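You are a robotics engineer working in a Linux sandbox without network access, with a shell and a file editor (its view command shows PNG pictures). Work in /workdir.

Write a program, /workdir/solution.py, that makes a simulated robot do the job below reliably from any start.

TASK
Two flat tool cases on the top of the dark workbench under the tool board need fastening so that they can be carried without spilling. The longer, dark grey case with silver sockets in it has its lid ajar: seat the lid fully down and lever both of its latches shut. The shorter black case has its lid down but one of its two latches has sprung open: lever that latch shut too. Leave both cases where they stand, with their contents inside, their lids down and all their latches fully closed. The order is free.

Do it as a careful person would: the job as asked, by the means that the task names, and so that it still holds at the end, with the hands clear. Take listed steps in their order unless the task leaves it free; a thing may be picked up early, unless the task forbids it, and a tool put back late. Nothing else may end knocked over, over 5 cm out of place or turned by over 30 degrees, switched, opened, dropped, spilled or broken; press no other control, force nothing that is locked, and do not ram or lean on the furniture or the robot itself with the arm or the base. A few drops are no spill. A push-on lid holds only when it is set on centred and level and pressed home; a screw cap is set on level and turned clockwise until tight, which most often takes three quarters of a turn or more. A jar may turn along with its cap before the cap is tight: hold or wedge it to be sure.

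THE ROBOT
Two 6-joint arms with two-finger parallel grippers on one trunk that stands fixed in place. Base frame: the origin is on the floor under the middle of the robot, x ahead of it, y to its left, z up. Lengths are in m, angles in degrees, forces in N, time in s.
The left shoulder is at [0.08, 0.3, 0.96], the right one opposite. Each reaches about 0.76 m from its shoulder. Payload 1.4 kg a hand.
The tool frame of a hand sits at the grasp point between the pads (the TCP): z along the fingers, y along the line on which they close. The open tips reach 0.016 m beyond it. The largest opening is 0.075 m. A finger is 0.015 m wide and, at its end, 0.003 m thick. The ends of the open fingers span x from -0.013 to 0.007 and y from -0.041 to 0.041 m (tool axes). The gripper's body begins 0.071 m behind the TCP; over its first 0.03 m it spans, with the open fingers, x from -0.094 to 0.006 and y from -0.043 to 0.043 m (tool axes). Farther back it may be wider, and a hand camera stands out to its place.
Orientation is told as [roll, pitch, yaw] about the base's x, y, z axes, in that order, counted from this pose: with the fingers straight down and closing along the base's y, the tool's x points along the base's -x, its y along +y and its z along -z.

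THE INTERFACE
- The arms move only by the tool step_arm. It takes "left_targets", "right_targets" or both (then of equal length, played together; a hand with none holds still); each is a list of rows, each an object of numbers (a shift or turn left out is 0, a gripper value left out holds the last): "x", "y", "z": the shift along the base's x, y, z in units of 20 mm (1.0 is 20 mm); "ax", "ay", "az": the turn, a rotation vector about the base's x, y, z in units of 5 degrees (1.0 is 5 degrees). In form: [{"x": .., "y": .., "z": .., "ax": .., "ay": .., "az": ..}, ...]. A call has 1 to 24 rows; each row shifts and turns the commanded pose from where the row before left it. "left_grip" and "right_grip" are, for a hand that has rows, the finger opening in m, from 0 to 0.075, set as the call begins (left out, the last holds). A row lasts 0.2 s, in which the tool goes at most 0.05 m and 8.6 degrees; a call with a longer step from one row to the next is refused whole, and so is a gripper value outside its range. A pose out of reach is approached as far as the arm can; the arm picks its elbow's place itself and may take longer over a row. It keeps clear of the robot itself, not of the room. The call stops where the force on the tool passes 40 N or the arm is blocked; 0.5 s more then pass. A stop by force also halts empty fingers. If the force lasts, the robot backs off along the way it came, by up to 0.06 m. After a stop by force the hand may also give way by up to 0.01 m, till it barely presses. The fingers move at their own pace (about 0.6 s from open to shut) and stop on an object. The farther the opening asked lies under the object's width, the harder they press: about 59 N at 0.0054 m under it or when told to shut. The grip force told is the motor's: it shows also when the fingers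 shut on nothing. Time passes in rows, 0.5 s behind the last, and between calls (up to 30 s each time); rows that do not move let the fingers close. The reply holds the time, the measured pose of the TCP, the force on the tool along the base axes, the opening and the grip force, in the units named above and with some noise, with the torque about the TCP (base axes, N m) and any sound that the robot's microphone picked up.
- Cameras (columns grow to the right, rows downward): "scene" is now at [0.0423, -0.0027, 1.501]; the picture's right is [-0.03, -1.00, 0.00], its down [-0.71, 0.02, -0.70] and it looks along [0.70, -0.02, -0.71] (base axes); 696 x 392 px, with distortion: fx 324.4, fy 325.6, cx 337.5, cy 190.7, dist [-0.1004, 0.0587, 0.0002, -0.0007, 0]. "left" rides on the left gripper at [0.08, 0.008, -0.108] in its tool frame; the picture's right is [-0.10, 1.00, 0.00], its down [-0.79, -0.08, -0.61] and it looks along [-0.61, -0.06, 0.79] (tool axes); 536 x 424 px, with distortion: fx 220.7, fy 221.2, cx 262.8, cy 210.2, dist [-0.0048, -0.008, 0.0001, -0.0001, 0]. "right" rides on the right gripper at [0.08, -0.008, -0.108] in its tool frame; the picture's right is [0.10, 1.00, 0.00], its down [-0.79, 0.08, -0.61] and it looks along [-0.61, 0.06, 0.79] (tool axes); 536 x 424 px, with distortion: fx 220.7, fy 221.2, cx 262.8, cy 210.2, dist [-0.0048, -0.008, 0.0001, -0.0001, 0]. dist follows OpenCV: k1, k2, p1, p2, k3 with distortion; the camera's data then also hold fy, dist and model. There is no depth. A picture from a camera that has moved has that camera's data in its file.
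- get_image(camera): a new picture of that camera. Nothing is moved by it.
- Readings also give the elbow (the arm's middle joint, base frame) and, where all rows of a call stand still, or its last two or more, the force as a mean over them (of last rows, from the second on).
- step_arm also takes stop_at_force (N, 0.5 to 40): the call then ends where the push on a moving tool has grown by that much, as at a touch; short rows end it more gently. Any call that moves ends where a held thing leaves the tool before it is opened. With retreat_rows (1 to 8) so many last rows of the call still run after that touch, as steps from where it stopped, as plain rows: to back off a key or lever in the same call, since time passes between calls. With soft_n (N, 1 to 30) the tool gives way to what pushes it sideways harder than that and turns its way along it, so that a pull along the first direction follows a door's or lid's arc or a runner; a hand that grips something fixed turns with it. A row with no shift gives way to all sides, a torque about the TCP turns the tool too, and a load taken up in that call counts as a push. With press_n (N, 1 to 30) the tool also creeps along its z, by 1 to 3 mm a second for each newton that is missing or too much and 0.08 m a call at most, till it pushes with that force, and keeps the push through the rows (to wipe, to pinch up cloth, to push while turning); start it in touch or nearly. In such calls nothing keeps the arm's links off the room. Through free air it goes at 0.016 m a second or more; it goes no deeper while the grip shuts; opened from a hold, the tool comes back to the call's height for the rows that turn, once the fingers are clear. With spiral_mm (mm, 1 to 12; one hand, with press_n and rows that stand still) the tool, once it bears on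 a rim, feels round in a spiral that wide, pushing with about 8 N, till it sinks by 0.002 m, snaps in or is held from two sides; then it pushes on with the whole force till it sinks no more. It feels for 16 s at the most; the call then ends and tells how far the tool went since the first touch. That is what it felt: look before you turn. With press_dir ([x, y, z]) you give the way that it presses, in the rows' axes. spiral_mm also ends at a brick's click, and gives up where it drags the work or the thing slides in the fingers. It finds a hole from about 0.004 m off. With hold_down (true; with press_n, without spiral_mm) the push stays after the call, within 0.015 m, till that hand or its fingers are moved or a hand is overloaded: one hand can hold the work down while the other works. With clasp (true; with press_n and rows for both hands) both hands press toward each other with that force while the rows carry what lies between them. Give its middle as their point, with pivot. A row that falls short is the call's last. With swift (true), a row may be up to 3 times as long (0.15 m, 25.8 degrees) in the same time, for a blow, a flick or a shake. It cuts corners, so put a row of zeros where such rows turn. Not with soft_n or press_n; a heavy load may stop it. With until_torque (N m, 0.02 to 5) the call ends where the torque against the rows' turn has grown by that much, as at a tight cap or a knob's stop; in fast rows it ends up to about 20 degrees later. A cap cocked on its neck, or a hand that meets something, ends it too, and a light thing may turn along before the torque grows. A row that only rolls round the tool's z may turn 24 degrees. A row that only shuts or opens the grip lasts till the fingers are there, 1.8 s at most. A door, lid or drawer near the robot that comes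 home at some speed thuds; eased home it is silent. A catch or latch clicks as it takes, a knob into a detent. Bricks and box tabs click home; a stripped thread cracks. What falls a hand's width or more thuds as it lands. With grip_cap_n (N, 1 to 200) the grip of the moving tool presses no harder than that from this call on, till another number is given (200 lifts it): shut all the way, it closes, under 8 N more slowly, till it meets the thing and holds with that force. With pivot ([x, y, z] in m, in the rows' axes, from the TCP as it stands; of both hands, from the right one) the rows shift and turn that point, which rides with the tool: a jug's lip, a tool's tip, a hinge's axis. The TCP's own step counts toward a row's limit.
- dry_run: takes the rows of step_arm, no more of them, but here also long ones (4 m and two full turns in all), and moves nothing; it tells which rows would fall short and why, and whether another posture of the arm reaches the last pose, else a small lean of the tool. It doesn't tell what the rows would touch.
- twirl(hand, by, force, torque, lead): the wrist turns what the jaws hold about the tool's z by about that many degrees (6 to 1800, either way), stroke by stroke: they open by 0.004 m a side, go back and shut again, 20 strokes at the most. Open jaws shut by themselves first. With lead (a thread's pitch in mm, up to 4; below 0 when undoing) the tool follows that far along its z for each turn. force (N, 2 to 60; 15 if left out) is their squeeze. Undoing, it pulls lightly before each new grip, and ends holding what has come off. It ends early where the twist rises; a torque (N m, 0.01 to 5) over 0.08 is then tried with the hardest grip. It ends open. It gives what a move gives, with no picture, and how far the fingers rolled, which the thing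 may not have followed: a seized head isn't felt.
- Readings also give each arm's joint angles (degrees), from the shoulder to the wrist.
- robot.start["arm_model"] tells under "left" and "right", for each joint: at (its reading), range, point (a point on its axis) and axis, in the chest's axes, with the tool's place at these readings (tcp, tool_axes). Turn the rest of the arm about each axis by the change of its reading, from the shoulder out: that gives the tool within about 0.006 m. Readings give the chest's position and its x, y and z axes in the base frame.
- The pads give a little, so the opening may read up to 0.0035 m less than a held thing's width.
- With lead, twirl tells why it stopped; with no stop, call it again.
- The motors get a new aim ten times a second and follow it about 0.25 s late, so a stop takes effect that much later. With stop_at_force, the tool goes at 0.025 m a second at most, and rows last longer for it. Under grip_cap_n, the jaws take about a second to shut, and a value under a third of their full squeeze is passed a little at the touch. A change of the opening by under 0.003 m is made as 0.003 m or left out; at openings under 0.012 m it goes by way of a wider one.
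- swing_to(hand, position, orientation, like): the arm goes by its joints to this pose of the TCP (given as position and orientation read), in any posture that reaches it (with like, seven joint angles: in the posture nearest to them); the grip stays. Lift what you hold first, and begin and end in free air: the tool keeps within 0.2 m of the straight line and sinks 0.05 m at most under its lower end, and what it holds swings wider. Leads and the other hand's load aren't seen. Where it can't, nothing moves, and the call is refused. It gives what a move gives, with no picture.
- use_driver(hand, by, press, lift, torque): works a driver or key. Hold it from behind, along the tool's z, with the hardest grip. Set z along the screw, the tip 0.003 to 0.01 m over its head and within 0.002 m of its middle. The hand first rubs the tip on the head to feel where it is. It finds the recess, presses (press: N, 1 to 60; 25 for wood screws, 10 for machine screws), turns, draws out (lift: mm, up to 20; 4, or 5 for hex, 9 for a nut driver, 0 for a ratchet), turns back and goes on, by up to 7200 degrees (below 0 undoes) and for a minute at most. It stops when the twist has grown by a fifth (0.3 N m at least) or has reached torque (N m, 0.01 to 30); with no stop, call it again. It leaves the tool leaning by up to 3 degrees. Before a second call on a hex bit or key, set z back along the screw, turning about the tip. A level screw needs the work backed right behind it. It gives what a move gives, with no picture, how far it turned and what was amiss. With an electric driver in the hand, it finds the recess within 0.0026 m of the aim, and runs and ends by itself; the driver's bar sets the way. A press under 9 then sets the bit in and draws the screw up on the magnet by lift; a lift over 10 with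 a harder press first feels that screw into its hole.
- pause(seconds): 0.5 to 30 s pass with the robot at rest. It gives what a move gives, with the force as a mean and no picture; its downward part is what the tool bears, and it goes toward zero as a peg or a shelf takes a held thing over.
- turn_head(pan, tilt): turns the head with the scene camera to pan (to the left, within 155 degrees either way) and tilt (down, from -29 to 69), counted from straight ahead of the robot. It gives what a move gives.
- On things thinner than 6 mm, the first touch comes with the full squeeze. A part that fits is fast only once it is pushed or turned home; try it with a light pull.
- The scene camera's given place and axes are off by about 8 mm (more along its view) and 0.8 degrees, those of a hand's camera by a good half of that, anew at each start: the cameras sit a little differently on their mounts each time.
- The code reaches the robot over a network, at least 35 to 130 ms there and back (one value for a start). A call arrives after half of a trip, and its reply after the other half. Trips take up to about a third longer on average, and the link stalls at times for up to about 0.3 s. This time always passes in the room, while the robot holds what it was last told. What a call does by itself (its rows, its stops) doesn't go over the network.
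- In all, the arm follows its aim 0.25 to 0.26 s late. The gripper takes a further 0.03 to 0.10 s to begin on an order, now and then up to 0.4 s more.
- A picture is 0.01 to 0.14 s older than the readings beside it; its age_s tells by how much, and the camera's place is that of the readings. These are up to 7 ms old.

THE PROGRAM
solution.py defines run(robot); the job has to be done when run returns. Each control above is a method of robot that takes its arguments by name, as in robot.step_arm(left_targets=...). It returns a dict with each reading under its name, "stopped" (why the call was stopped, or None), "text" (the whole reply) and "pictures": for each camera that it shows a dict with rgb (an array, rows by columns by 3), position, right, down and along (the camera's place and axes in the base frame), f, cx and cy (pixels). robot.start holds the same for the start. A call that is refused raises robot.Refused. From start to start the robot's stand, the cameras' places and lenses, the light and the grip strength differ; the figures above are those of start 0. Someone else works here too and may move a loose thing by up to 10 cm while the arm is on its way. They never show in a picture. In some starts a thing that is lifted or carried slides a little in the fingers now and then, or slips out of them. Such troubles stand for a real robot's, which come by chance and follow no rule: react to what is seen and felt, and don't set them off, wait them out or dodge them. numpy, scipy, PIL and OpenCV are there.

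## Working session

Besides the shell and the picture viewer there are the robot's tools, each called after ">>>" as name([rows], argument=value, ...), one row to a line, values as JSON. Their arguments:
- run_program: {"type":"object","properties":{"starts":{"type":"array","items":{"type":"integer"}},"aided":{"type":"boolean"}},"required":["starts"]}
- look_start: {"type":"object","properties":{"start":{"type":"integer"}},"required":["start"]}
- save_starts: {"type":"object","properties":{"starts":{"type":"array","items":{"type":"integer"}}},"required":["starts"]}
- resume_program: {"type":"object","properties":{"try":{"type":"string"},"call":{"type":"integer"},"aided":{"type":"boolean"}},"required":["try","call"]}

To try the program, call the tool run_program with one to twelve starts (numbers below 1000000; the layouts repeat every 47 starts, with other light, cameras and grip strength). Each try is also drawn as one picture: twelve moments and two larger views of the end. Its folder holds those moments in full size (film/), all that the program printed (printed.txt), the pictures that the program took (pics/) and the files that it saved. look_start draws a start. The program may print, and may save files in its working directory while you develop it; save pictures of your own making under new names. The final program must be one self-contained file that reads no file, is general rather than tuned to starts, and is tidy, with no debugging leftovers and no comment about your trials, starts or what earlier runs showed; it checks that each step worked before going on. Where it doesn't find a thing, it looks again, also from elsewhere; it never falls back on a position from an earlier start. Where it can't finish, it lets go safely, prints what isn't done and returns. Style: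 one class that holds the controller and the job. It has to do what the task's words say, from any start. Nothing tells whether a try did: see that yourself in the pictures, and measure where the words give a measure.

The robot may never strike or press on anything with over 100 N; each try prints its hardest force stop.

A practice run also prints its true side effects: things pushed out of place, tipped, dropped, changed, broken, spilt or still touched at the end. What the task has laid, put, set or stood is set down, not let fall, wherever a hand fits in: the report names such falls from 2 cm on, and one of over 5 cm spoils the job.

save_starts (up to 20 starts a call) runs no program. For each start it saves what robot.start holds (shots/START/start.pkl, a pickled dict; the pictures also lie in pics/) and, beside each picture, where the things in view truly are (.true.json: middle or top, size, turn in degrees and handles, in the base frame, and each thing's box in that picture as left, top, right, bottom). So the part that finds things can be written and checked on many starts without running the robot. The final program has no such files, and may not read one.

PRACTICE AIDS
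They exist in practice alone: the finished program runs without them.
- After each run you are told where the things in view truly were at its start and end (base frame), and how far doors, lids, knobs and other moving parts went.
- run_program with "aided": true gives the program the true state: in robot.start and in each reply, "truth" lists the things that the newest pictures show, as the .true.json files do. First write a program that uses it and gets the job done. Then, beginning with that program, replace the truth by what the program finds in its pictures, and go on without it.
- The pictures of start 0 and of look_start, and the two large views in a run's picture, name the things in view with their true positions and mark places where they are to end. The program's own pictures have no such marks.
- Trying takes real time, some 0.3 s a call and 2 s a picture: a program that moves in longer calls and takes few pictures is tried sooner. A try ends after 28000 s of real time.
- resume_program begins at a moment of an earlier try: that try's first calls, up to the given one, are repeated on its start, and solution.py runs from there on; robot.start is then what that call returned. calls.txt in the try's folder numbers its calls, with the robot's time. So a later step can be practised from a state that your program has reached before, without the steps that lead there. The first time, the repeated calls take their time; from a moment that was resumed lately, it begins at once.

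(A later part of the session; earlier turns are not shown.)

```bash
cd /workdir && wc -l p1.py p2.py dev.py && cat p2.py
```

```text
  436 p1.py
  345 p2.py
   61 dev.py
  842 total


def reach_of(x, y, z, degrees):
    """Half ranges for a search: shifts in mm, and turns in degrees (one value, or about x, y and z)."""
    return np.r_[np.array([x, y, z]) * MM, np.radians(degrees) * np.ones(3)]


# ---------------------------------------------------------------- the controller and the job

class Setback(Exception):
    """A step did not work; the hand is withdrawn and the step is tried anew."""


class CaseFastener:
    WIDE_OPEN = 0.075
    STRADDLE = 0.056     # the opening that goes round a raised latch
    STROKES = ((-20, 16), (-14, 21), (-10.5, 23), (-7.5, 24))  # where the fingertip's strokes end (mm from the pin)
    NOSE_UP = 11.0       # degrees by which the fingers point up as they pinch the latch
    LEAN = 0.078         # how far under the hand its aim lies while it bears down on a latch
    SHUT = (2.5, 20, 20)  # the largest angles that read as shut: lid, latches
    TRIES = 4

    def __init__(self, robot):
        self.robot = robot
        self.now = dict(robot.start)
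        self.aim = {hand: self.pose(hand) for hand in HANDS}
        self.mount = {}
        self.cases = {}
        self.at_work = None
        self.clicked = False

    # ------------------------------------------------------------ moving

    def call(self, control, **arguments):
        reply = getattr(self.robot, control)(**arguments)
        self.now.update(reply)
        self.clicked |= "click" in reply["text"]
        return reply

    def pose(self, hand):
        rotation = Rotation.from_euler("xyz", self.now[f"{hand}_orientation"], degrees=True).as_matrix()
        return frame(rotation @ pointing(down=90), self.now[f"{hand}_position"])

    def opening(self, hand):
        return self.now[f"{hand}_gripper_width"]

    def move(self, hand, aim, stride=0.03, wait=0, grip=None):
        """Leads the hand's aim along a straight line."""
        way = difference(aim, self.aim[hand])
        count = int(max(np.linalg.norm(way[:3]) / stride, np.linalg.norm(way[3:]) / np.radians(7))) + 1
        row = dict(zip(("x", "y", "z", "ax", "ay", "az"), map(float, way / count / np.repeat([0.02, np.radians(5)], 3))))
        rows = [row] * count + [{"x": 0.0}] * wait
        for first in range(0, len(rows), 24):
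            arguments = {f"{hand}_targets": rows[first:first + 24]}
            if grip is not None:
                arguments[f"{hand}_grip"] = grip
            reply = self.call("step_arm", **arguments)
            if reply["stopped"]:
                self.aim[hand] = self.pose(hand)
                raise Setback(f"the {hand} arm was stopped: {reply['stopped']}")
        self.aim[hand] = aim

    def steer(self, hand, goal, within=(2, 2, 3), stride=0.02, tries=4, grip=None):
        """Brings the hand itself to the goal, though its soft joints leave it off its aim.

        within gives the tolerances in mm. An axis with an infinite one is left alone, and then so are the turns.
        """
        tolerance = np.r_[np.array(within) * MM, [np.radians(1.5) if np.isfinite(within).all() else np.inf] * 3]
        for attempt in range(tries):
            error = difference(goal, self.pose(hand)) * np.isfinite(tolerance)
            if (np.abs(error) < tolerance).all() and (attempt or grip is None):
                return
            self.move(hand, stepped(self.aim[hand], error * (0.8 if attempt else 1)), stride, grip=grip)
            if self.aim[hand][0, 3] - self.pose(hand)[0, 3] > 0.012:
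                raise Setback(f"something is in the {hand} hand's way")

    def shift(self, hand, way, stride=0.008, **options):
        self.move(hand, stepped(self.aim[hand], np.r_[way, np.zeros(3)]), stride, **options)

    def park(self, hand):
        """Takes the hand back, level and clear of the bench and of the head's view."""
        side = 1 if hand == "left" else -1
        goal = frame(pointing(down=30), (0.38, side * 0.33, 1.05))
        here = self.pose(hand)
        self.move(hand, frame(here[:3, :3], here[:3, 3] - X * np.clip(here[0, 3] - goal[0, 3], 0, 0.1)))
        self.move(hand, goal, stride=0.04, grip=self.WIDE_OPEN)

    def bent(self, hand, point, force, torque, lean):
        """The aim that lies lean away and makes the arm's springy joints exert such a force at point, and such a torque."""
        model = self.robot.start["arm_model"][hand]
        link = frame(np.array(self.now["chest axes"]).T, self.now["chest position"])
        joints = []
        for at, centre, axis, angle in zip(model["at"], model["point"], model["axis"], self.now[f"{hand}_joint angles"]):
            joints.append((apply(link, centre), link[:3, :3] @ axis))
            link = link @ swing(centre, axis, angle - at)
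        bends = np.array([axis @ (np.cross(point - centre, force) + torque) for centre, axis in joints]) / JOINT_STIFFNESS
        shift = sum(bend * np.cross(axis, point - centre) for bend, (centre, axis) in zip(bends, joints))
        aim = self.pose(hand)
        for bend, (centre, axis) in reversed(list(zip(bends * lean / np.linalg.norm(shift), joints))):
            aim = swing(centre, axis, np.degrees(bend)) @ aim
        return aim

    # ------------------------------------------------------------ looking

    def view(self, camera):
        return make_view(self.call("get_image", camera=camera)["pictures"][camera])

    def find(self, view, name):
        """The case as the head's camera shows it, or None."""
        length, depth, angles = CASES[name]
        case = dict(length=length, depth=depth, angles=np.array(angles, float), edges=case_edges,
                    pose=frame(origin=(0.65, 0, 1.07)))
        others = [other for other_name, other in self.cases.items() if other_name != name]
        reach = reach_of(200, 450, 80, (0, 0, 15))
        if name in self.cases:
            case, reach = dict(self.cases[name], neighbours=()), reach_of(120, 120, 10, (0, 0, 15))
        elif others:
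            case["pose"][2, 3], reach[2] = others[0]["pose"][2, 3], 0.02
        spread = np.r_[0.03, 0.03, reach[2] / 2, 0.02, 0.02, 0.1, [1e-4] * 3]
        fits = [refine(view, start, start, spread)
                for state in lid_states(case) for start in search(view, state, reach, count=40000, keep=8, gap=3.5)]
        fits = [found for found in fits if found["match"] > 0.35 and not any(overlap(found, other) for other in others)]
        return max(fits, key=lambda found: found["match"] + found["contrast"], default=None)

    def locate(self, name):
        """Looks for the case with the head, turning it if need be."""
        for pan, tilt in ((None, None), (0, 38), (25, 38), (-25, 38)):
            if pan is not None:
                self.call("turn_head", pan=pan, tilt=tilt)
            case = self.find(self.view("scene"), name)
            if case:
                case = self.cases[name] = dict(case, angles=self.cases.get(name, case)["angles"])
                return dict(case, neighbours=[dict(other, pose=np.linalg.inv(case["pose"]) @ other["pose"])
                                              for other in self.cases.values() if other is not case])
        raise Setback("it is not to be seen")

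    def hand_view(self, hand):
        """A view from the hand. The first one shows, by the fingers, where the camera truly sits."""
        view, tool = self.view(hand), self.pose(hand)
        if hand not in self.mount:
            view["camera"] = np.linalg.inv(tool) @ view["camera"]
            gripper = dict(pose=frame(), angles=np.zeros(3), opening=self.opening(hand), edges=finger_edges)
            gripper = fit(view, gripper, reach_of(12, 12, 12, 0.3), count=2500, gap=3)
            if gripper["match"] < 0.55:
                raise Setback(f"the {hand} camera does not show its fingers clearly")
            self.mount[hand] = np.linalg.inv(gripper["pose"]) @ view["camera"]
        view["camera"] = tool @ self.mount[hand]
        mask_gripper(view, tool, self.opening(hand))
        return view

    def look(self, hand, case, reach, parts=()):
        """The case as the hand sees it, with the angles of the given parts read anew."""
        view = self.hand_view(hand)
        case = max((fit(view, state, reach) for state in lid_states(case)), key=lambda found: found["match"])
        for part in parts:
            angle = read_lid(view, case) if part == LID else read_latch(view, case, part)
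            changed, case = abs(angle - case["angles"][part]) > 6, with_angle(case, part, angle)
            if changed:
                case = fit(view, case, np.minimum(reach, reach_of(8, 8, 8, 3)))
        if case["match"] < 0.5:
            raise Setback(f"the {hand} hand does not see it clearly")
        return case

    def face(self, name, share, back=0.0):
        """Brings the nearer hand before the case, a share of its length left of its middle, and looks at all of it."""
        case = self.locate(name)
        spot = apply(case["pose"], [0, share * case["length"] * MM, 0])
        hand = self.at_work = "left" if spot[1] > 0.02 else "right"
        level = frame(turn(Z, heading(case)), spot)
        self.steer(hand, level @ frame(pointing(down=5), (-0.125 - back, 0, 0.065)), (8, 8, 8), 0.04, grip=self.WIDE_OPEN)
        case = self.look(hand, case, reach_of(35, 35, 45, 4), (LID, LEFT_LATCH, RIGHT_LATCH))
        self.cases[name]["angles"] = case["angles"]
        return hand, case

    # ------------------------------------------------------------ the lid

    def press_lid(self, hand, case):
        """Presses the lid down with the shut fingers, following its front edge so that the case stays put."""
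        side = 1 if hand == "left" else -1
        rotation = pointing(8, -20 * side, 90 * side)

        def above_edge(angle, height):
            edge = turn(Y, angle) @ [LID_RADIUS - case["depth"], 0, HEIGHT - SEAM - LID_RADIUS]
            tip = edge + [case["depth"] + 18, side * 0.17 * case["length"], SEAM + LID_RADIUS + height]
            return case["pose"] @ frame(rotation, tip * MM - rotation[:, 2] * TIP * MM)

        angle = case["angles"][LID]
        ready = above_edge(angle, 35)
        self.move(hand, stepped(ready, np.r_[-0.11 * case["pose"][:3, 0], np.zeros(3)]), grip=0.0)
        self.steer(hand, ready, (4, 6, 10))
        offset = difference(self.aim[hand], self.pose(hand)) * [1, 1, 0, 0, 0, 0]
        for angle, height, back in ((angle, 0, 0), (0, -5, 3), (0, -35, 3), (0, 35, 9)):
            aim = stepped(above_edge(angle, height), offset - np.r_[back * MM * X, np.zeros(3)])
            self.move(hand, aim, stride=0.004 if height <= 0 else 0.015)

    # ------------------------------------------------------------ a latch

    def fingertip_at(self, case, latch, x, z, opening=STRADDLE):
        """The level hand's pose, its fingers one over the other, that puts the lower pad's tip at x, z (mm from the pin)."""
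        place = np.array([x - TIP, 0, z]) * MM + Z * opening / 2
        return pin_frame(case, latch) @ frame(pointing(roll=90 * latch_side(latch)), place)

    def fingertip(self, hand, case, latch):
        """Where the lower pad's tip is (mm from the pin)."""
        tool = np.linalg.inv(pin_frame(case, latch)) @ self.pose(hand)
        tips = apply(tool, [[0, side * self.opening(hand) / 2, TIP * MM] for side in (1, -1)]) / MM
        return tips[np.argmin(tips[:, 2])]

    def look_at_latch(self, hand, case, latch, distance, reach):
        self.steer(hand, self.fingertip_at(case, latch, -distance, -7), (5, 5, 10), tries=2, grip=self.STRADDLE)
        return self.look(hand, case, reach, (latch,))

    def raise_latch(self, hand, case, latch):
        """Swings the latch up in strokes of the lower finger, which the closing jaws lift; a push would slide the case."""
        angle = np.radians(case["angles"][latch])
        strokes = [(x, z) for x, z in self.STROKES if x * np.cos(angle) + z * np.sin(angle) > LATCH_FACE]
        for number, (x, z) in enumerate(strokes):
            if number == 0:
                self.steer(hand, self.fingertip_at(case, latch, x - 18, z - 24, self.WIDE_OPEN), (3, 3, 3), grip=self.WIDE_OPEN)
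            self.steer(hand, self.fingertip_at(case, latch, x, z - 24, self.WIDE_OPEN), (1, 3, 6), 0.008, grip=self.WIDE_OPEN)
            for _ in range(2):
                short = (z - self.fingertip(hand, case, latch)[2]) * MM
                if short > 2 * MM:
                    self.move(hand, self.aim[hand], wait=1, grip=max(self.opening(hand) - 2 * short, 0.014))
        return self.look_at_latch(hand, with_angle(case, latch, RAISED), latch, 22, reach_of(8, 8, 6, (2, 2, 5)))

    def nudge(self, hand, case, latch):
        """Pushes the case a little way back by its raised latch."""
        self.steer(hand, self.fingertip_at(case, latch, -16, -14), (3, np.inf, np.inf), 0.008)
        self.steer(hand, self.fingertip_at(case, latch, -16, 8), (3, 3, 6), 0.008)
        self.steer(hand, self.fingertip_at(case, latch, -2, 8), (1, 3, np.inf), 0.004)
        return self.look_at_latch(hand, case, latch, 22, reach_of(12, 10, 6, (2, 2, 8)))

    def land(self, hand, case, latch):
        """Lowers the lower finger onto the bench before the latch; tells whether there was bench to take it."""
        self.steer(hand, self.fingertip_at(case, latch, -8, -1), (1, 2, 6), 0.006)
        self.shift(hand, Z * (self.fingertip_at(case, latch, -8, -29)[2, 3] - self.aim[hand][2, 3]), 0.006)
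        return self.fingertip(hand, case, latch)[2] > -14.5

    def straddle(self, hand, case, latch):
        """Slides the lower finger along the bench under the raised latch, the upper one over it."""
        for _ in range(3):
            self.steer(hand, self.fingertip_at(case, latch, 2.5, -10), (1, np.inf, np.inf), 0.003)
            case = self.look(hand, case, reach_of(5, 5, 5, 2))
            x, y, z = self.fingertip(hand, case, latch)
            if not (-15 < z < -3 and abs(y) < 8):
                break
            if 0.5 < x < 6:
                return case
        raise Setback("the fingers did not get round the latch")

    def pinch(self, hand, case, latch):
        """Tilts the fingers up, so that the lower one bears farther in than the upper, and shuts them on the latch."""
        pin = pin_frame(case, latch)
        tip = apply(pin, self.fingertip(hand, case, latch) * MM)
        tilt = self.NOSE_UP - np.degrees(np.arcsin(self.pose(hand)[:3, 2] @ pin[:3, 2]))
        here = self.pose(hand)
        goal = swing(tip, pin[:3, 1], -tilt) @ here
        self.move(hand, stepped(self.aim[hand], difference(goal, here)), stride=0.006)
        self.move(hand, self.aim[hand], wait=6, grip=0.0)
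        if not 0.027 < self.opening(hand) < 0.038:
            raise Setback("the fingers did not take the latch")

    def lever(self, hand, case, latch):
        """Turns the pinched latch about its pin, bearing down so that the case does not tip."""
        pin, axis = pin_frame(case, latch)[:3, 3], case["pose"][:3, 1]
        pin_in_hand = apply(np.linalg.inv(self.pose(hand)), pin)
        self.move(hand, self.bent(hand, pin, -3.0 * Z, 1.5 * axis, self.LEAN), stride=0.008, wait=1)
        for _ in range(12):
            drift = apply(self.pose(hand), pin_in_hand) - pin
            if self.clicked or drift[2] > 0.008:
                break
            aim = stepped(swing(pin, axis, 2) @ self.aim[hand], np.r_[-0.8 * drift[:2], np.zeros(4)])
            self.move(hand, aim, stride=0.005, wait=1)

    def let_go(self, hand):
        """Takes the load off the hand, opens it a little and draws it straight back."""
        self.move(hand, self.pose(hand), stride=0.01)
        if self.opening(hand) < 0.04:
            self.move(hand, self.aim[hand], wait=2, grip=0.043)
        self.shift(hand, -0.025 * self.pose(hand)[:3, 2] * [1, 1, 0])

    def shut_latch(self, name, latch):
        hand, case = self.face(name, latch_side(latch) * PIN_SHARE)
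        self.move(hand, self.fingertip_at(case, latch, -110, -9), stride=0.04, grip=self.STRADDLE)
        case = self.look_at_latch(hand, case, latch, 55, reach_of(10, 12, 12, 3))
        for _ in range(4):
            if case["angles"][latch] > RAISED + 7:
                case = self.raise_latch(hand, case, latch)
            elif self.land(hand, case, latch):
                break
            else:
                case = self.nudge(hand, case, latch)
        else:
            raise Setback("the latch could not be made ready")
        case = self.straddle(hand, case, latch)
        self.clicked = False
        self.pinch(hand, case, latch)
        self.lever(hand, case, latch)
        self.let_go(hand)
        case = self.look_at_latch(hand, with_angle(case, latch, 0 if self.clicked else RAISED), latch, 28, reach_of(8, 8, 8, 3))
        self.cases[name]["angles"][latch] = case["angles"][latch]

    # ------------------------------------------------------------ the job

    def open_parts(self, name):
        return [part for part in range(3) if self.cases[name]["angles"][part] > self.SHUT[part]]

    def attempt(self, name, step, *arguments):
        """Does one step and withdraws the hand; tells whether the step went through."""
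        try:
            step(name, *arguments)
            return True
        except (Setback, self.robot.Refused) as setback:
            print(f"{name}: {setback}")
            if self.at_work:
                self.let_go(self.at_work)
            return False
        finally:
            if self.at_work:
                self.park(self.at_work)
                self.at_work = None

    def inspect(self, name):
        """Looks the case over, and presses its lid down if that stands open."""
        hand, case = self.face(name, 0.0)
        if LID in self.open_parts(name):
            self.press_lid(hand, case)
            self.park(hand)
            self.face(name, 0.0)

    def run(self):
        for hand in HANDS:
            self.park(hand)
        for name in CASES:
            self.attempt(name, self.locate)
        for name in CASES:
            self.attempt(name, self.inspect)
            for latch in self.open_parts(name):
                self.attempt(name, self.shut_latch, latch)
            self.attempt(name, self.inspect)


def run(robot):
    CaseFastener(robot).run()
```

```bash
cd /workdir && cat p1.py && cat dev.py && cat lg.py
```

```text
"""Fastens two flat tool cases: seats the lids and levers the latches shut.

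The cases slide at a touch, so a latch cannot simply be pushed home. It is swung up with one
finger, pinched by its top and bottom edges, and turned shut while the hand bears down on it.
The cases are found by fitting a model of their edges to the pictures.

A case's frame has its origin under the middle of its front wall, x into the case and z up.
"""
import itertools

import cv2
import numpy as np
from scipy.spatial.transform import Rotation

MM = 0.001
X, Y, Z = np.eye(3)
HANDS = ("left", "right")

# The cases (mm): length and depth, and the angles of lid and latches as the task describes them.
CASES = {"socket case": (260, 90, (30, 80, 80)), "bit case": (190, 80, (0, 0, 0))}
LID, LEFT_LATCH, RIGHT_LATCH = range(3)
PART_NAMES = ("lid", "left latch", "right latch")
BODY = -1
FLOOR, WALL, SEAM, HEIGHT, LID_RADIUS = 7.4, 6.3, 29.0, 49.5, 9.2
# A latch (mm): its pin in the case's frame, and its plate's extent from the pin when shut.
PIN_X, PIN_Z, PIN_SHARE = -3.0, 14.0, 0.37
LATCH_FACE, LATCH_FOOT, LATCH_TOP, LATCH_HALF_WIDTH = -5.9, -1.9, 29.2, 16.5
RAISED, OPEN = 8.0, 80.0  # degrees: where a latch's hook meets its keeper, and where it hangs open

# The gripper (mm, tool axes, y from the pad): a finger's outline as the hand's camera sees it.
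FINGER = np.array([[6.4, 18.8, -40], [6.3, 7.2, -12], [6, 2.4, 16], [5.2, 0, 16], [-7.2, 0.2, 16.3], [-28, 0.5, -9.2]])
TIP = 16.0
JOINT_STIFFNESS = np.array([80, 80, np.inf, 80, 10, 10, 10])  # N m per radian

# The face normals of a box with bevelled edges.
SLABS = np.array([[1, 0, 0], [0, 1, 0], [0, 0, 1], [0, 1, 1], [0, 1, -1],
                  [1, 0, 1], [1, 0, -1], [1, 1, 0], [1, -1, 0]], float)


# ---------------------------------------------------------------- frames

def turn(axis, degrees):
    return Rotation.from_rotvec(np.radians(degrees) * np.asarray(axis, float)).as_matrix()


def frame(rotation=np.eye(3), origin=(0, 0, 0)):
    f = np.eye(4)
    f[:3, :3], f[:3, 3] = rotation, origin
    return f


def apply(f, points):
    return np.asarray(points, float) @ f[:3, :3].T + f[:3, 3]


def difference(f, start):
    """The shift and the rotation vector that lead from start to f."""
    return np.r_[f[:3, 3] - start[:3, 3], Rotation.from_matrix(f[:3, :3] @ start[:3, :3].T).as_rotvec()]


def stepped(f, step):
    return frame(Rotation.from_rotvec(step[3:6]).as_matrix() @ f[:3, :3], f[:3, 3] + step[:3])


def swing(centre, axis, degrees):
    """The turn about an axis through centre."""
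    rotation = turn(axis, degrees)
    return frame(rotation, centre - rotation @ centre)


def pointing(down=0, yaw=0, roll=0):
    """The tool's axes with the fingers along x, then pitched down, yawed and rolled (degrees)."""
    return turn(Z, yaw) @ turn(Y, down - 90) @ np.diag([-1.0, 1, -1]) @ turn(Z, roll)


def heading(case):
    return np.degrees(np.arctan2(case["pose"][1, 0], case["pose"][0, 0]))


def overlap(case, other):
    """Whether two cases would stand well inside each other."""
    x, y, _ = (np.linalg.inv(other["pose"]) @ case["pose"])[:3, 3] / MM
    return abs(x) < 0.7 * other["depth"] and abs(y) < 0.4 * (case["length"] + other["length"])


def latch_side(latch):
    return 1 if latch == LEFT_LATCH else -1


def pin_place(case, latch):
    return np.array([PIN_X, latch_side(latch) * PIN_SHARE * case["length"], PIN_Z]) * MM


def pin_frame(case, latch):
    return case["pose"] @ frame(origin=pin_place(case, latch))


# ---------------------------------------------------------------- pictures

def make_view(picture):
    """A picture prepared for fitting. Its first shade is high on wood and low on grey plastic, its second is brightness."""
    rgb = cv2.GaussianBlur(picture["rgb"].astype(np.float32), (0, 0), 0.6)
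    grey = rgb.mean(2)
    yellow = 0.6 * rgb[..., 0] + 0.4 * rgb[..., 1] - rgb[..., 2]
    light = cv2.GaussianBlur(grey, (0, 0), 0.8) + 15
    warmth = cv2.GaussianBlur(yellow, (0, 0), 1.0) / light
    u, _, v = np.linalg.svd(np.array([picture[axis] for axis in ("right", "down", "along")], float).T)
    return dict(colour=np.dstack([grey, 1.5 * yellow]),
                shades=np.dstack([np.clip(warmth, -0.2, 0.3) / 0.1 + np.log(light) / 0.6, np.log(grey + 15)]),
                usable=np.pad(np.ones(np.subtract(grey.shape, 8), np.float32), 4),
                camera=frame(u @ v, picture["position"]),
                f=np.array([picture["f"], picture.get("fy", picture["f"])]),
                centre=np.array([picture["cx"], picture["cy"]]),
                distortion=picture.get("dist", [0] * 5))


def project(view, points):
    local = (points - view["camera"][:3, 3]) @ view["camera"][:3, :3]
    x, y = (local[..., i] / np.maximum(local[..., 2], 1e-3) for i in (0, 1))
    r2 = np.minimum(x * x + y * y, 3.0)
    k1, k2, p1, p2, k3 = view["distortion"]
    radial = 1 + r2 * (k1 + r2 * (k2 + r2 * k3))
    bent = np.stack([x * radial + 2 * p1 * x * y + p2 * (r2 + 2 * x * x),
                     y * radial + 2 * p2 * x * y + p1 * (r2 + 2 * y * y)], -1)
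    return bent * view["f"] + view["centre"]


def sample(image, pixels):
    grid = np.clip(pixels, -50, 5000).astype(np.float32).reshape(len(pixels), -1, 2)
    values = cv2.remap(image, grid, None, cv2.INTER_LINEAR, borderMode=cv2.BORDER_CONSTANT)
    return values.reshape(pixels.shape[:-1] + image.shape[2:])


def mask_gripper(view, tool, opening):
    """Marks as unusable what a hand's own gripper covers of its camera's picture."""
    cover = np.zeros(view["usable"].shape, np.uint8)
    outline = np.vstack([[6.4, 30, -60], FINGER, [-50, 1, -40]]) * MM + Y * opening / 2
    for side in (1, -1):
        cv2.fillPoly(cover, [project(view, apply(tool, outline * [1, side, 1])).round().astype(np.int32)], 1)
    cover[int(project(view, apply(tool, [0.006, 0, -0.046]))[1]):] = 1
    view["usable"] *= 1 - cv2.dilate(cover, np.ones((7, 7), np.uint8))


# ---------------------------------------------------------------- models
# A thing is a dict with its "pose", the "angles" of its moving parts, and the function that
# gives its "edges" in a view: their points, directions, outward normals, parts and weights,
# whether they are on its rim, and the sign of the step in brightness across them (0: unknown).

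def case_boxes(case):
    """A case as boxes with bevelled edges: (frame, half size, bevel, part)."""
    end, depth = case["length"] / 2 - 0.9, case["depth"]
    body, lid = frame(), frame(turn(Y, case["angles"][LID]), np.array([depth, 0, SEAM]) * MM)
    boxes = [(body, (0, -end, 0), (depth, end, FLOOR), FLOOR / 2, BODY),
             (body, (0, -end, FLOOR), (WALL, end, SEAM), 3.0, BODY),
             (body, (depth - WALL, -end, FLOOR), (depth, end, SEAM), 3.0, BODY),
             (body, (WALL, end - WALL, FLOOR), (depth - WALL, end, SEAM), 3.0, BODY),
             (body, (WALL, -end, FLOOR), (depth - WALL, WALL - end, SEAM), 3.0, BODY),
             (lid, (-depth, 0.4 - end, -0.4), (0, end - 0.4, HEIGHT - SEAM), LID_RADIUS, LID)]
    for latch in (LEFT_LATCH, RIGHT_LATCH):
        pin = pin_place(case, latch)
        lever, y, w = frame(turn(Y, -case["angles"][latch]), pin), pin[1] / MM, LATCH_HALF_WIDTH
        plate = (lever, (LATCH_FACE, -w, LATCH_FOOT), (LATCH_FACE + 2.6, w, LATCH_TOP), 0.7, latch)
        hook = (lever, (LATCH_FACE + 2.6, -w, LATCH_TOP - 3), (2.6, w, LATCH_TOP), 0.7, latch)
        bracket = (body, (-5.9, y - w, PIN_Z - 4), (1, y + w, PIN_Z + 4), 0.7, BODY)
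        keeper = (lid, (-4.8 - depth, y - w, 2.5), (3 - depth, y + w, 8.5), 0.7, LID)
        boxes += [plate, hook, bracket, keeper]
    return [(case["pose"] @ f @ frame(origin=np.add(low, high) / 2 * MM), np.subtract(high, low) / 2 * MM, bevel * MM, part)
            for f, low, high, bevel, part in boxes]


def edge_lines(half, bevel, chamfered, eye):
    """The lines that a box's edge shows, in the first quadrant of its cross-section: (place, normal)."""
    core = half - bevel
    sight = eye - core
    faces_seen = sight > bevel
    if chamfered:
        lines = [(core + (bevel, 0), np.array([0.92, 0.38])), (core + (0, bevel), np.array([0.38, 0.92]))]
        return [line for line, seen in zip(lines, faces_seen) if seen or sight.sum() > bevel]
    if faces_seen.all():
        return [(core + 0.7 * bevel, np.array([0.7, 0.7]))] if bevel < MM else []
    if not faces_seen.any():
        return []
    aside = np.array([-sight[1], sight[0]]) / np.hypot(*sight)
    normal = sight * bevel / (sight @ sight) + aside * np.sign(aside.sum())
    return [(core + normal * bevel, normal)]


def corner_arc(half, radius, eye, signs):
    """Points, directions and normals along the outline of a box's round corner."""
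    centre = (half - radius) * signs
    distance = np.linalg.norm(eye - centre)
    sight = (eye - centre) / distance
    aside = np.cross(sight, Z) / np.hypot(*sight[:2])
    angles = np.radians(np.arange(0, 360, 15))[:, None]
    normals = np.cos(angles) * aside + np.sin(angles) * np.cross(sight, aside) + sight * radius / distance
    normals = normals[(normals * signs > 0).all(1)]
    return np.stack([centre + normals * radius, np.cross(sight, normals), normals], 1)


def box_edges(box, eye, spacing):
    """Points, directions and normals along the lines that a box shows, a spacing (radians) apart."""
    f, half, bevel, part = box
    eye = (eye - f[:3, 3]) @ f[:3, :3]
    pieces = [np.zeros((0, 3, 3))]
    for axis, across in enumerate(([1, 2], [2, 0], [0, 1])):
        count = int(round(2 * (half[axis] - bevel) / (spacing * np.linalg.norm(eye))))
        for signs in np.array(list(itertools.product((1, -1), repeat=2))) if count else ():
            for place, normal in edge_lines(half[across], bevel, part == BODY and bevel > MM, eye[across] * signs):
                line = np.zeros((count, 3, 3))
                line[:, 0, axis] = ((2 * np.arange(count) + 1) / count - 1) * (half[axis] - bevel)
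                line[:, 0, across], line[:, 1, axis], line[:, 2, across] = place * signs, 1, normal * signs
                pieces.append(line)
    if bevel > 5 * MM:
        pieces += [corner_arc(half, bevel, eye, np.array(signs)) for signs in itertools.product((1, -1), repeat=3)]
    edges = np.concatenate(pieces) @ f[:3, :3].T
    edges[:, 0] += f[:3, 3]
    return edges


def cast(boxes, eye, points):
    """For the sight lines through points: how far each gets (1 at its point), and the normal of the face it meets."""
    reach, facing = np.full(len(points), np.inf), np.zeros((len(points), 3))
    for f, half, bevel, part in boxes:
        normals = f[:3, :3] @ SLABS.T
        start, way = (eye - f[:3, 3]) @ normals, (points - eye) @ normals + 1e-12
        cut = bevel * np.r_[[0.05] * 3, [1.0 if part == BODY else 0.8] * 6]
        extent = np.abs(SLABS) @ (half - 0.05 * MM) - cut
        low, high = (-extent - start) / way, (extent - start) / way
        entries = np.minimum(low, high)
        face, entry = entries.argmax(1), entries.max(1)
        hit = (entry < np.maximum(low, high).min(1)) & (entry < reach) & (entry > 0)
        reach[hit] = entry[hit]
        facing[hit] = -np.sign(way[hit, face[hit]])[:, None] * (normals / np.linalg.norm(SLABS, axis=1)).T[face[hit]]
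    return reach, facing


def case_edges(view, case):
    eye, up = view["camera"][:3, 3], case["pose"][:3, 2]
    boxes = case_boxes(case)
    pieces = [box_edges(box, eye, 3 / view["f"][0]) for box in boxes]
    part = np.repeat([box[3] for box in boxes], [len(piece) for piece in pieces])
    point, along, out = np.concatenate(pieces).transpose(1, 0, 2)
    for other in case.get("neighbours", ()):
        boxes += case_boxes(dict(other, pose=case["pose"] @ other["pose"]))
    seen = ((sample(view["usable"], project(view, point)) > 0) & ((point - case["pose"][:3, 3]) @ up > 2 * MM)
            & (cast(boxes, eye, point + 0.6 * MM * out * (part == LID)[:, None])[0] > 0.997))
    point, along, out, part = point[seen], along[seen], out[seen], part[seen]
    aside = np.cross(point - eye, along)
    aside *= (np.sign((aside * out).sum(1)) / np.linalg.norm(aside, axis=1))[:, None]
    pixel = aside * np.linalg.norm(point - eye, axis=1, keepdims=True) / view["f"][0]
    reach, facing = cast(boxes, eye, np.vstack([point + k * pixel for k in (-1.2, 1.2, 3)]))
    reach, facing = reach.reshape(3, len(point)), facing.reshape(3, len(point), 3)
    rim = np.isinf(reach[1:]).all(0) & (aside @ up > -0.7)
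    shade = np.where(np.isinf(reach), -0.7, np.minimum(facing @ up, 0.3))
    step = shade[1] - shade[0]
    sign = np.where(rim, 1, np.sign(step) * (np.abs(step) > 0.5) * np.isfinite(reach[1]))
    weight = np.where(rim, 2, np.where((sign != 0) | (part > LID), 1, 0.3))
    weight *= np.where((part <= LID) & (np.abs(along @ case["pose"][:3, 1]) > 0.95), 0.5, 1)
    weight *= ~((part > LID) & ((facing[0] * facing[1]).sum(1) > 0.99) & (np.abs(reach[:2] - 1) < 0.04).all(0))
    return dict(point=point, along=along, out=aside, part=part, rim=rim, sign=sign, weight=weight)


def finger_edges(view, gripper):
    rows = []
    for side in (1, -1):
        corners = apply(gripper["pose"], (FINGER * MM + Y * gripper["opening"] / 2) * [1, side, 1])
        stretches = ((12, side * Y), (14, side * Y), (1, Z), (4, -side * Y), (18, -side * Y))
        for start, way, (count, out) in zip(corners, np.diff(corners, axis=0), stretches):
            rows += [(start + way * (i + 0.5) / count, way / np.linalg.norm(way), out) for i in range(count)]
    point, along, out = np.array(rows).transpose(1, 0, 2)
    ones = np.ones(len(point))
    return dict(point=point, along=along, out=out, part=BODY * ones, rim=ones > 0, sign=ones, weight=ones)


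# ---------------------------------------------------------------- fitting

def in_picture(view, edges):
    """Pixels, outward normals and weights of the edges in a view."""
    pixels = project(view, edges["point"])
    along, out = (project(view, edges["point"] + 1e-4 * edges[way]) - pixels for way in ("along", "out"))
    length = np.linalg.norm(along, axis=1) + 1e-9
    normals = along[:, ::-1] * [1, -1] / length[:, None]
    normals *= np.where((out * normals).sum(1) < 0, -1, 1)[:, None]
    full_length = 1e-4 * view["f"][0] / np.linalg.norm(edges["point"] - view["camera"][:3, 3], axis=1)
    return pixels, normals, edges["weight"] * sample(view["usable"], pixels) * np.minimum(1, 1.3 * length / full_length)


def edge_offsets(view, edges, pixels, normals, sigma):
    """How far along their normals the picture's edges lie from the pixels, and how clear they are (0 to 1)."""
    span = np.ceil(2.5 * sigma + 1)
    ticks = np.arange(-span, span + 0.1, 0.5)
    line = pixels[:, None] + normals[:, None] * ticks[:, None]
    aside = (normals[:, ::-1] * [1, -1])[:, None]
    profile = sum(sample(view["colour"], line + k * aside) for k in (-1.5, 0, 1.5)) / 3
    change = profile[:, 2:] - profile[:, :-2]
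    slope = np.linalg.norm(change, axis=2)
    before, here, after = slope[:, :-2], slope[:, 1:-1], slope[:, 2:]
    rim, sign = edges["rim"][:, None], edges["sign"][:, None]
    peak = (here > before) & (here >= after) & (sign * (change[:, 1:-1, 0] + 2 * rim * change[:, 1:-1, 1]) >= 0)
    place = ticks[2:-2] + 0.25 * np.clip((after - before) / np.maximum(2 * here - before - after, 1e-6), -1, 1)
    clear = peak * here ** 2 / (here ** 2 + np.where(rim, 36, 9)) * np.exp(-0.5 * (place / sigma) ** 2)
    return (clear * place).sum(1) / (clear.sum(1) + 1e-9), clear.max(1)


def motions(thing, edges):
    """How each edge point moves with the thing's shift, its turn and the angles of its parts."""
    points, pose = edges["point"], thing["pose"]
    moves = np.zeros((len(points), 9, 3))
    moves[:, :3] = np.eye(3)
    moves[:, 3:6] = np.cross(np.eye(3), (points - pose[:3, 3])[:, None])
    hinge, pin = apply(pose, np.array([[thing.get("depth", 0), 0, SEAM], [PIN_X, 0, PIN_Z]]) * MM)
    for part, at, way in ((LID, hinge, 1), (LEFT_LATCH, pin, -1), (RIGHT_LATCH, pin, -1)):
        moves[:, 6 + part] = way * np.cross(pose[:3, 1], points - at) * (edges["part"] == part)[:, None]
    return moves


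def refine(view, thing, prior, spread, sigmas=(2, 1.5, 1, 0.8)):
    """Draws a thing's edges onto the picture's, within a spread (nine values) of the prior; adds how well they match."""
    for sigma in sigmas:
        edges = thing["edges"](view, thing)
        if len(edges["point"]) < 20:
            return dict(thing, match=0.0)
        pixels, normals, weight = in_picture(view, edges)
        nudged = project(view, edges["point"][:, None] + 1e-5 * motions(thing, edges))
        jacobian = ((nudged - pixels[:, None]) * normals[:, None]).sum(2) / 1e-5
        gone = np.r_[difference(thing["pose"], prior["pose"]), np.radians(thing["angles"] - prior["angles"])]
        step = np.zeros(9)
        for _ in range(4):
            offset, clear = edge_offsets(view, edges, pixels + normals * (jacobian @ step)[:, None], normals, sigma)
            weighted = jacobian.T * weight * clear / (clear + 0.2) * 0.2 / sigma ** 2
            step += np.linalg.solve(weighted @ jacobian + np.diag(spread ** -2.0),
                                    weighted @ offset - (gone + step) / spread ** 2)
        thing = dict(thing, pose=stepped(thing["pose"], step), angles=thing["angles"] + np.degrees(step[6:]))
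    return dict(thing, match=(weight * clear).sum() / (weight.sum() + 20))


def contrast_scores(view, origin, edges, steps, gap):
    """For each rigid step about origin: how well the picture's shades then differ across the edges."""
    rim, sign, normals = edges["rim"], edges["sign"], edges["normal"]
    weight = edges["weight"] * np.where(rim, 1, min(1, (1.5 / gap) ** 2))
    scores = []
    for some in np.array_split(steps, len(steps) // 2000 + 1):
        turned = (edges["point"] - origin) @ Rotation.from_rotvec(some[:, 3:]).as_matrix().transpose(0, 2, 1)
        pixels = project(view, turned + (origin + some[:, :3])[:, None])
        outer, inner = (sample(view["shades"], pixels + way * gap * normals) for way in (1, -1))
        seen = sample(view["usable"], pixels) * weight
        step = np.tanh(np.where(rim, (outer - inner)[..., 0] / 1.2, (outer - inner)[..., 1] / 0.25))
        scores.append((seen * np.where(sign == 0, np.abs(step), sign * step)).sum(1) / (seen.sum(1) + 0.25 * weight.sum()))
    return np.concatenate(scores)


def search(view, thing, reach, count=4000, keep=3, gap=5.0):
    """The thing at those poses within reach (six half ranges) where its edges fit best."""
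    edges = thing["edges"](view, thing)
    if edges["rim"].sum() < 15:
        return []
    _, edges["normal"], edges["weight"] = in_picture(view, edges)

    def some_of(weight, number):
        chosen = np.searchsorted(np.cumsum(weight) / weight.sum(), (np.arange(number) + 0.5) / number)
        return dict({key: values[chosen] for key, values in edges.items()}, weight=np.ones(number))

    rim, every, origin = some_of(edges["weight"] * edges["rim"], 60), some_of(edges["weight"], 160), thing["pose"][:3, 3]
    random = np.random.default_rng(0)
    steps = random.uniform(-1, 1, (count, 6)) * reach
    scores = contrast_scores(view, origin, rim, steps, gap)
    cell = np.minimum(reach, np.repeat([0.02, 0.12], 3))
    found = []
    for _ in range(keep):
        best, covariance = steps[np.argmax(scores)], np.diag(cell ** 2 / 4)
        scores[(np.abs(steps - best) <= cell / 2)[:, :3].all(1)] = -1
        for narrower in np.geomspace(gap, 1.2, 6):
            near = random.multivariate_normal(best, covariance, 400)
            score = contrast_scores(view, origin, every, near, narrower) - 0.01 * ((near / (reach + 1e-9)) ** 2).sum(1)
            elite = near[np.argsort(-score)[:30]]
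            best, covariance = elite.mean(0), 1.5 * np.cov(elite.T)
        found.append(dict(thing, pose=stepped(thing["pose"], best), contrast=score.max()))
    return found


def fit(view, thing, reach, **options):
    """The best fit of a rigid thing within reach of its pose."""
    spread = np.r_[np.maximum(reach, 1e-3), [1e-4] * 3]
    fits = [refine(view, start, thing, spread) for start in [thing] + search(view, thing, reach, **options)]
    return max(fits, key=lambda found: found["match"])


def with_angle(case, part, angle):
    angles = case["angles"].copy()
    angles[part] = angle
    return dict(case, angles=angles)


def lid_states(case):
    """The case with its lid as it may stand: down, or as last seen."""
    return [case] + ([with_angle(case, LID, 0)] if case["angles"][LID] > 5 else [])


def read_lid(view, case):
    """The lid's angle as the picture shows it."""
    def support(trial):
        edges = case_edges(view, trial)
        pixels, normals, weight = in_picture(view, edges)
        return weight @ (edge_offsets(view, edges, pixels, normals, 1.0)[1] - 0.35)

    best = max((with_angle(case, LID, angle) for angle in range(0, 46, 2)), key=support)
    return refine(view, best, best, np.r_[[0.002] * 3, [0.01] * 3, 0.05, 1e-4, 1e-4], sigmas=(1, 0.8))["angles"][LID]


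def unevenness(view, case, latch):
    """How much the brightness varies, but for a steady slope, where the latch's plain face should be."""
    plate = pin_frame(case, latch) @ frame(turn(Y, -case["angles"][latch]))
    spots = np.array([(LATCH_FACE, y, z) for y in np.linspace(-13, 13, 9) for z in np.linspace(2, 25, 12)])
    sight = view["camera"][:3, 3] - plate[:3, 3]
    pixels = project(view, apply(plate, spots * MM))
    seen = sample(view["usable"], pixels) > 0.9
    if -sight @ plate[:3, 0] < 0.3 * np.linalg.norm(sight) or seen.sum() < 30:
        return 0.12
    brightness = sample(view["shades"], pixels)[seen, 1]
    return np.std(brightness - spots[seen] @ np.linalg.lstsq(spots[seen], brightness, rcond=None)[0])


def read_latch(view, case, latch):
    """The latch's angle as the picture shows it, mainly by the slant of its sides."""
    def latch_edges(view, case):
        edges = case_edges(view, case)
        edges["weight"] = np.where(np.abs(edges["along"] @ case["pose"][:3, 1]) > 0.95, 1.0, 3.0) * (edges["weight"] > 0)
        return {key: values[edges["part"] == latch] for key, values in edges.items()}

    def refined(start, sigmas):
        return refine(view, start, start, np.r_[[0.002] * 3, [1e-4] * 4, 0.2, 0.2], sigmas)

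    fits = [refined(dict(with_angle(case, latch, angle), edges=latch_edges), (2.5, 1.5, 1)) for angle in (4, 18, 32, 46, 62, 80)]
    best = max(fits, key=lambda found: found["match"] - 2 * unevenness(view, found, latch))
    angle = refined(best, (1, 0.8, 0.8))["angles"][latch]
    return angle if angle < 55 else OPEN


import pickle as _pk, time as _time
np.set_printoptions(precision=1, suppress=True, linewidth=200, legacy='1.25')
class Dev(CaseFastener):
    known = {}
    lines = []
    count = 0
    def log(s, *a):
        s.lines.append(' '.join(str(x) for x in a)); open('log.txt', 'a').write(s.lines[-1] + '\n')
    def state(s):
        o = ''
        for n, k in (('socket set case', 'S'), ('bit case', 'B')):
            T = s.known
            if n + ' lid' not in T: continue
            o += ' ' + k + '[' + ' '.join('%.1f' % T[n + m]['now'] if n + m in T else '-' for m in (' lid', ' left latch', ' right latch')) + ']'
            o += ' '.join('%d' % round(1000 * (T[n + m]['pivot'][0] - s.first.setdefault(n + m, T[n + m]['pivot'][0]))) for m in (' left latch', ' right latch') if n + m in T)
            if n in T: o += ' t%s' % T[n]['tilt']
        return o
    first = {}
    def call(s, control, **k):
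        r = super().call(control, **k); s.count += 1
        t = r.get('truth')
        if t: s.known.update({a['name']: a for a in (t['things'] if isinstance(t, dict) else t)})
        if control == 'get_image': s.picture = r['pictures'][k['camera']]
        return r
    def move(s, hand, aim, *a, **k):
        import sys
        f = sys._getframe(1); who = f.f_code.co_name
        if who in ('steer', 'shift'): who = f.f_back.f_code.co_name + '*'
        try: return super().move(hand, aim, *a, **k)
        finally:
            d = difference(s.pose(hand), aim) * np.repeat([1000, 57.3], 3)
            tip = s.fingertip(hand, *s.job) if getattr(s, 'job', None) else s.pose(hand)[:3, 3] * 1000
            extra = [l for l in s.now['text'].split('\n') if not l.startswith(('left', 'right', 'time', 'chest', 'head', 'stops so'))]
            s.log('%3d %-12s' % (s.count, who), hand[0], tip, 'p%.0f' % np.degrees(np.arcsin(s.pose(hand)[2, 2])), 'e', d[:3].round(), d[3:].round(), 'F', s.now[hand + '_contact_force'], 'T%.2f' % s.now[hand + '_torque'][1], 'w%.1f' % (1000 * s.opening(hand)), *extra, s.state())
    def fingertip_at(s, case, latch, *a):
        s.job = (case, latch); return super().fingertip_at(case, latch, *a)
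    def park(s, hand):
        s.job = None; super().park(hand)
    def hand_view(s, hand):
        s.last_view = v = super().hand_view(hand); return v
    def look(s, hand, case, reach, parts=()):
        import sys
        who = sys._getframe(1).f_code.co_name; out = None; t0 = _time.process_time()
        try:
            out = super().look(hand, case, reach, parts); return out
        finally:
            strip = lambda c: c and {**c, 'edges': None, 'neighbours': [{**n, 'edges': None, 'neighbours': ()} for n in c.get('neighbours', ())]}
            if hand in s.mount:
                _pk.dump(dict(picture=s.picture, camera=s.last_view['camera'], tool=s.pose(hand), opening=s.opening(hand), prior=strip(case), reach=reach, parts=parts, out=strip(out), known=dict(s.known), hand=hand), open('look_%03d_%s.pkl' % (s.count, who), 'wb'))
            if out:
                if getattr(s, 'job', None): s.job = (out, s.job[1])
                s.log('%3d LOOK' % s.count, who, 'match %.2f' % out['match'], 'moved', difference(out['pose'], case['pose']) * np.repeat([1000, 57.3], 3), 'angles', out['angles'], *(('tip', s.fingertip(hand, *s.job)) if getattr(s, 'job', None) else ()), s.state())
            else: s.log('%3d LOOK' % s.count, who, 'FAILED')
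    def locate(s, name):
        c = super().locate(name); s.log('%3d SCENE' % s.count, name, 'match %.2f %.2f' % (c['match'], c['contrast']), c['pose'][:3, 3] * 1000, '%.1f' % heading(c)); return c


def run(robot):
    Dev(robot).run()
import sys,glob,re
r=glob.glob("runs/%03d_start%s"%(int(sys.argv[1].split(":")[0]),(sys.argv[1]+":*").split(":")[1]))[0]
lo,hi=(int(sys.argv[2]),int(sys.argv[3])) if len(sys.argv)>3 else (0,9999)
pat=sys.argv[4] if len(sys.argv)>4 else (sys.argv[2] if len(sys.argv)==3 else '')
last={}
for l in open(r+'/log.txt'):
    n=int(l.split()[0]);l=l.rstrip()
    m=re.search(r'  ?S\[.*| B\[.*',l);st=m.group(0) if m else '';l=l[:len(l)-len(st)]
    if not lo<=n<=hi or ' park ' in l or 'face*' in l or not re.search(pat,l): continue
    o=''
    for k,v in re.findall(r'([SB])(\[[^SB]*)',st):
        v=v.strip().replace('-0.0','0').replace('80.0','80').replace('0.0','0') if 0 else v.strip().replace('-0.0 ','0 ').replace('80.0','80')
        if last.get(k)!=v: o+=' '+k+v
        last[k]=v
    l=re.sub(r'\. ',' ',l);l=re.sub(r'\.\]',']',l);l=re.sub(r'\s+',' ',l).replace('[ ','[').replace(' ]',']').replace('-0 ','0 ').replace('-0]','0]')
    l=re.sub(r'F \[(\S+), (\S+), (\S+)\]',lambda m:'F%.0f,%.0f'%(float(m[1]),float(m[3])),l)
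    print(l.strip()+o)
```

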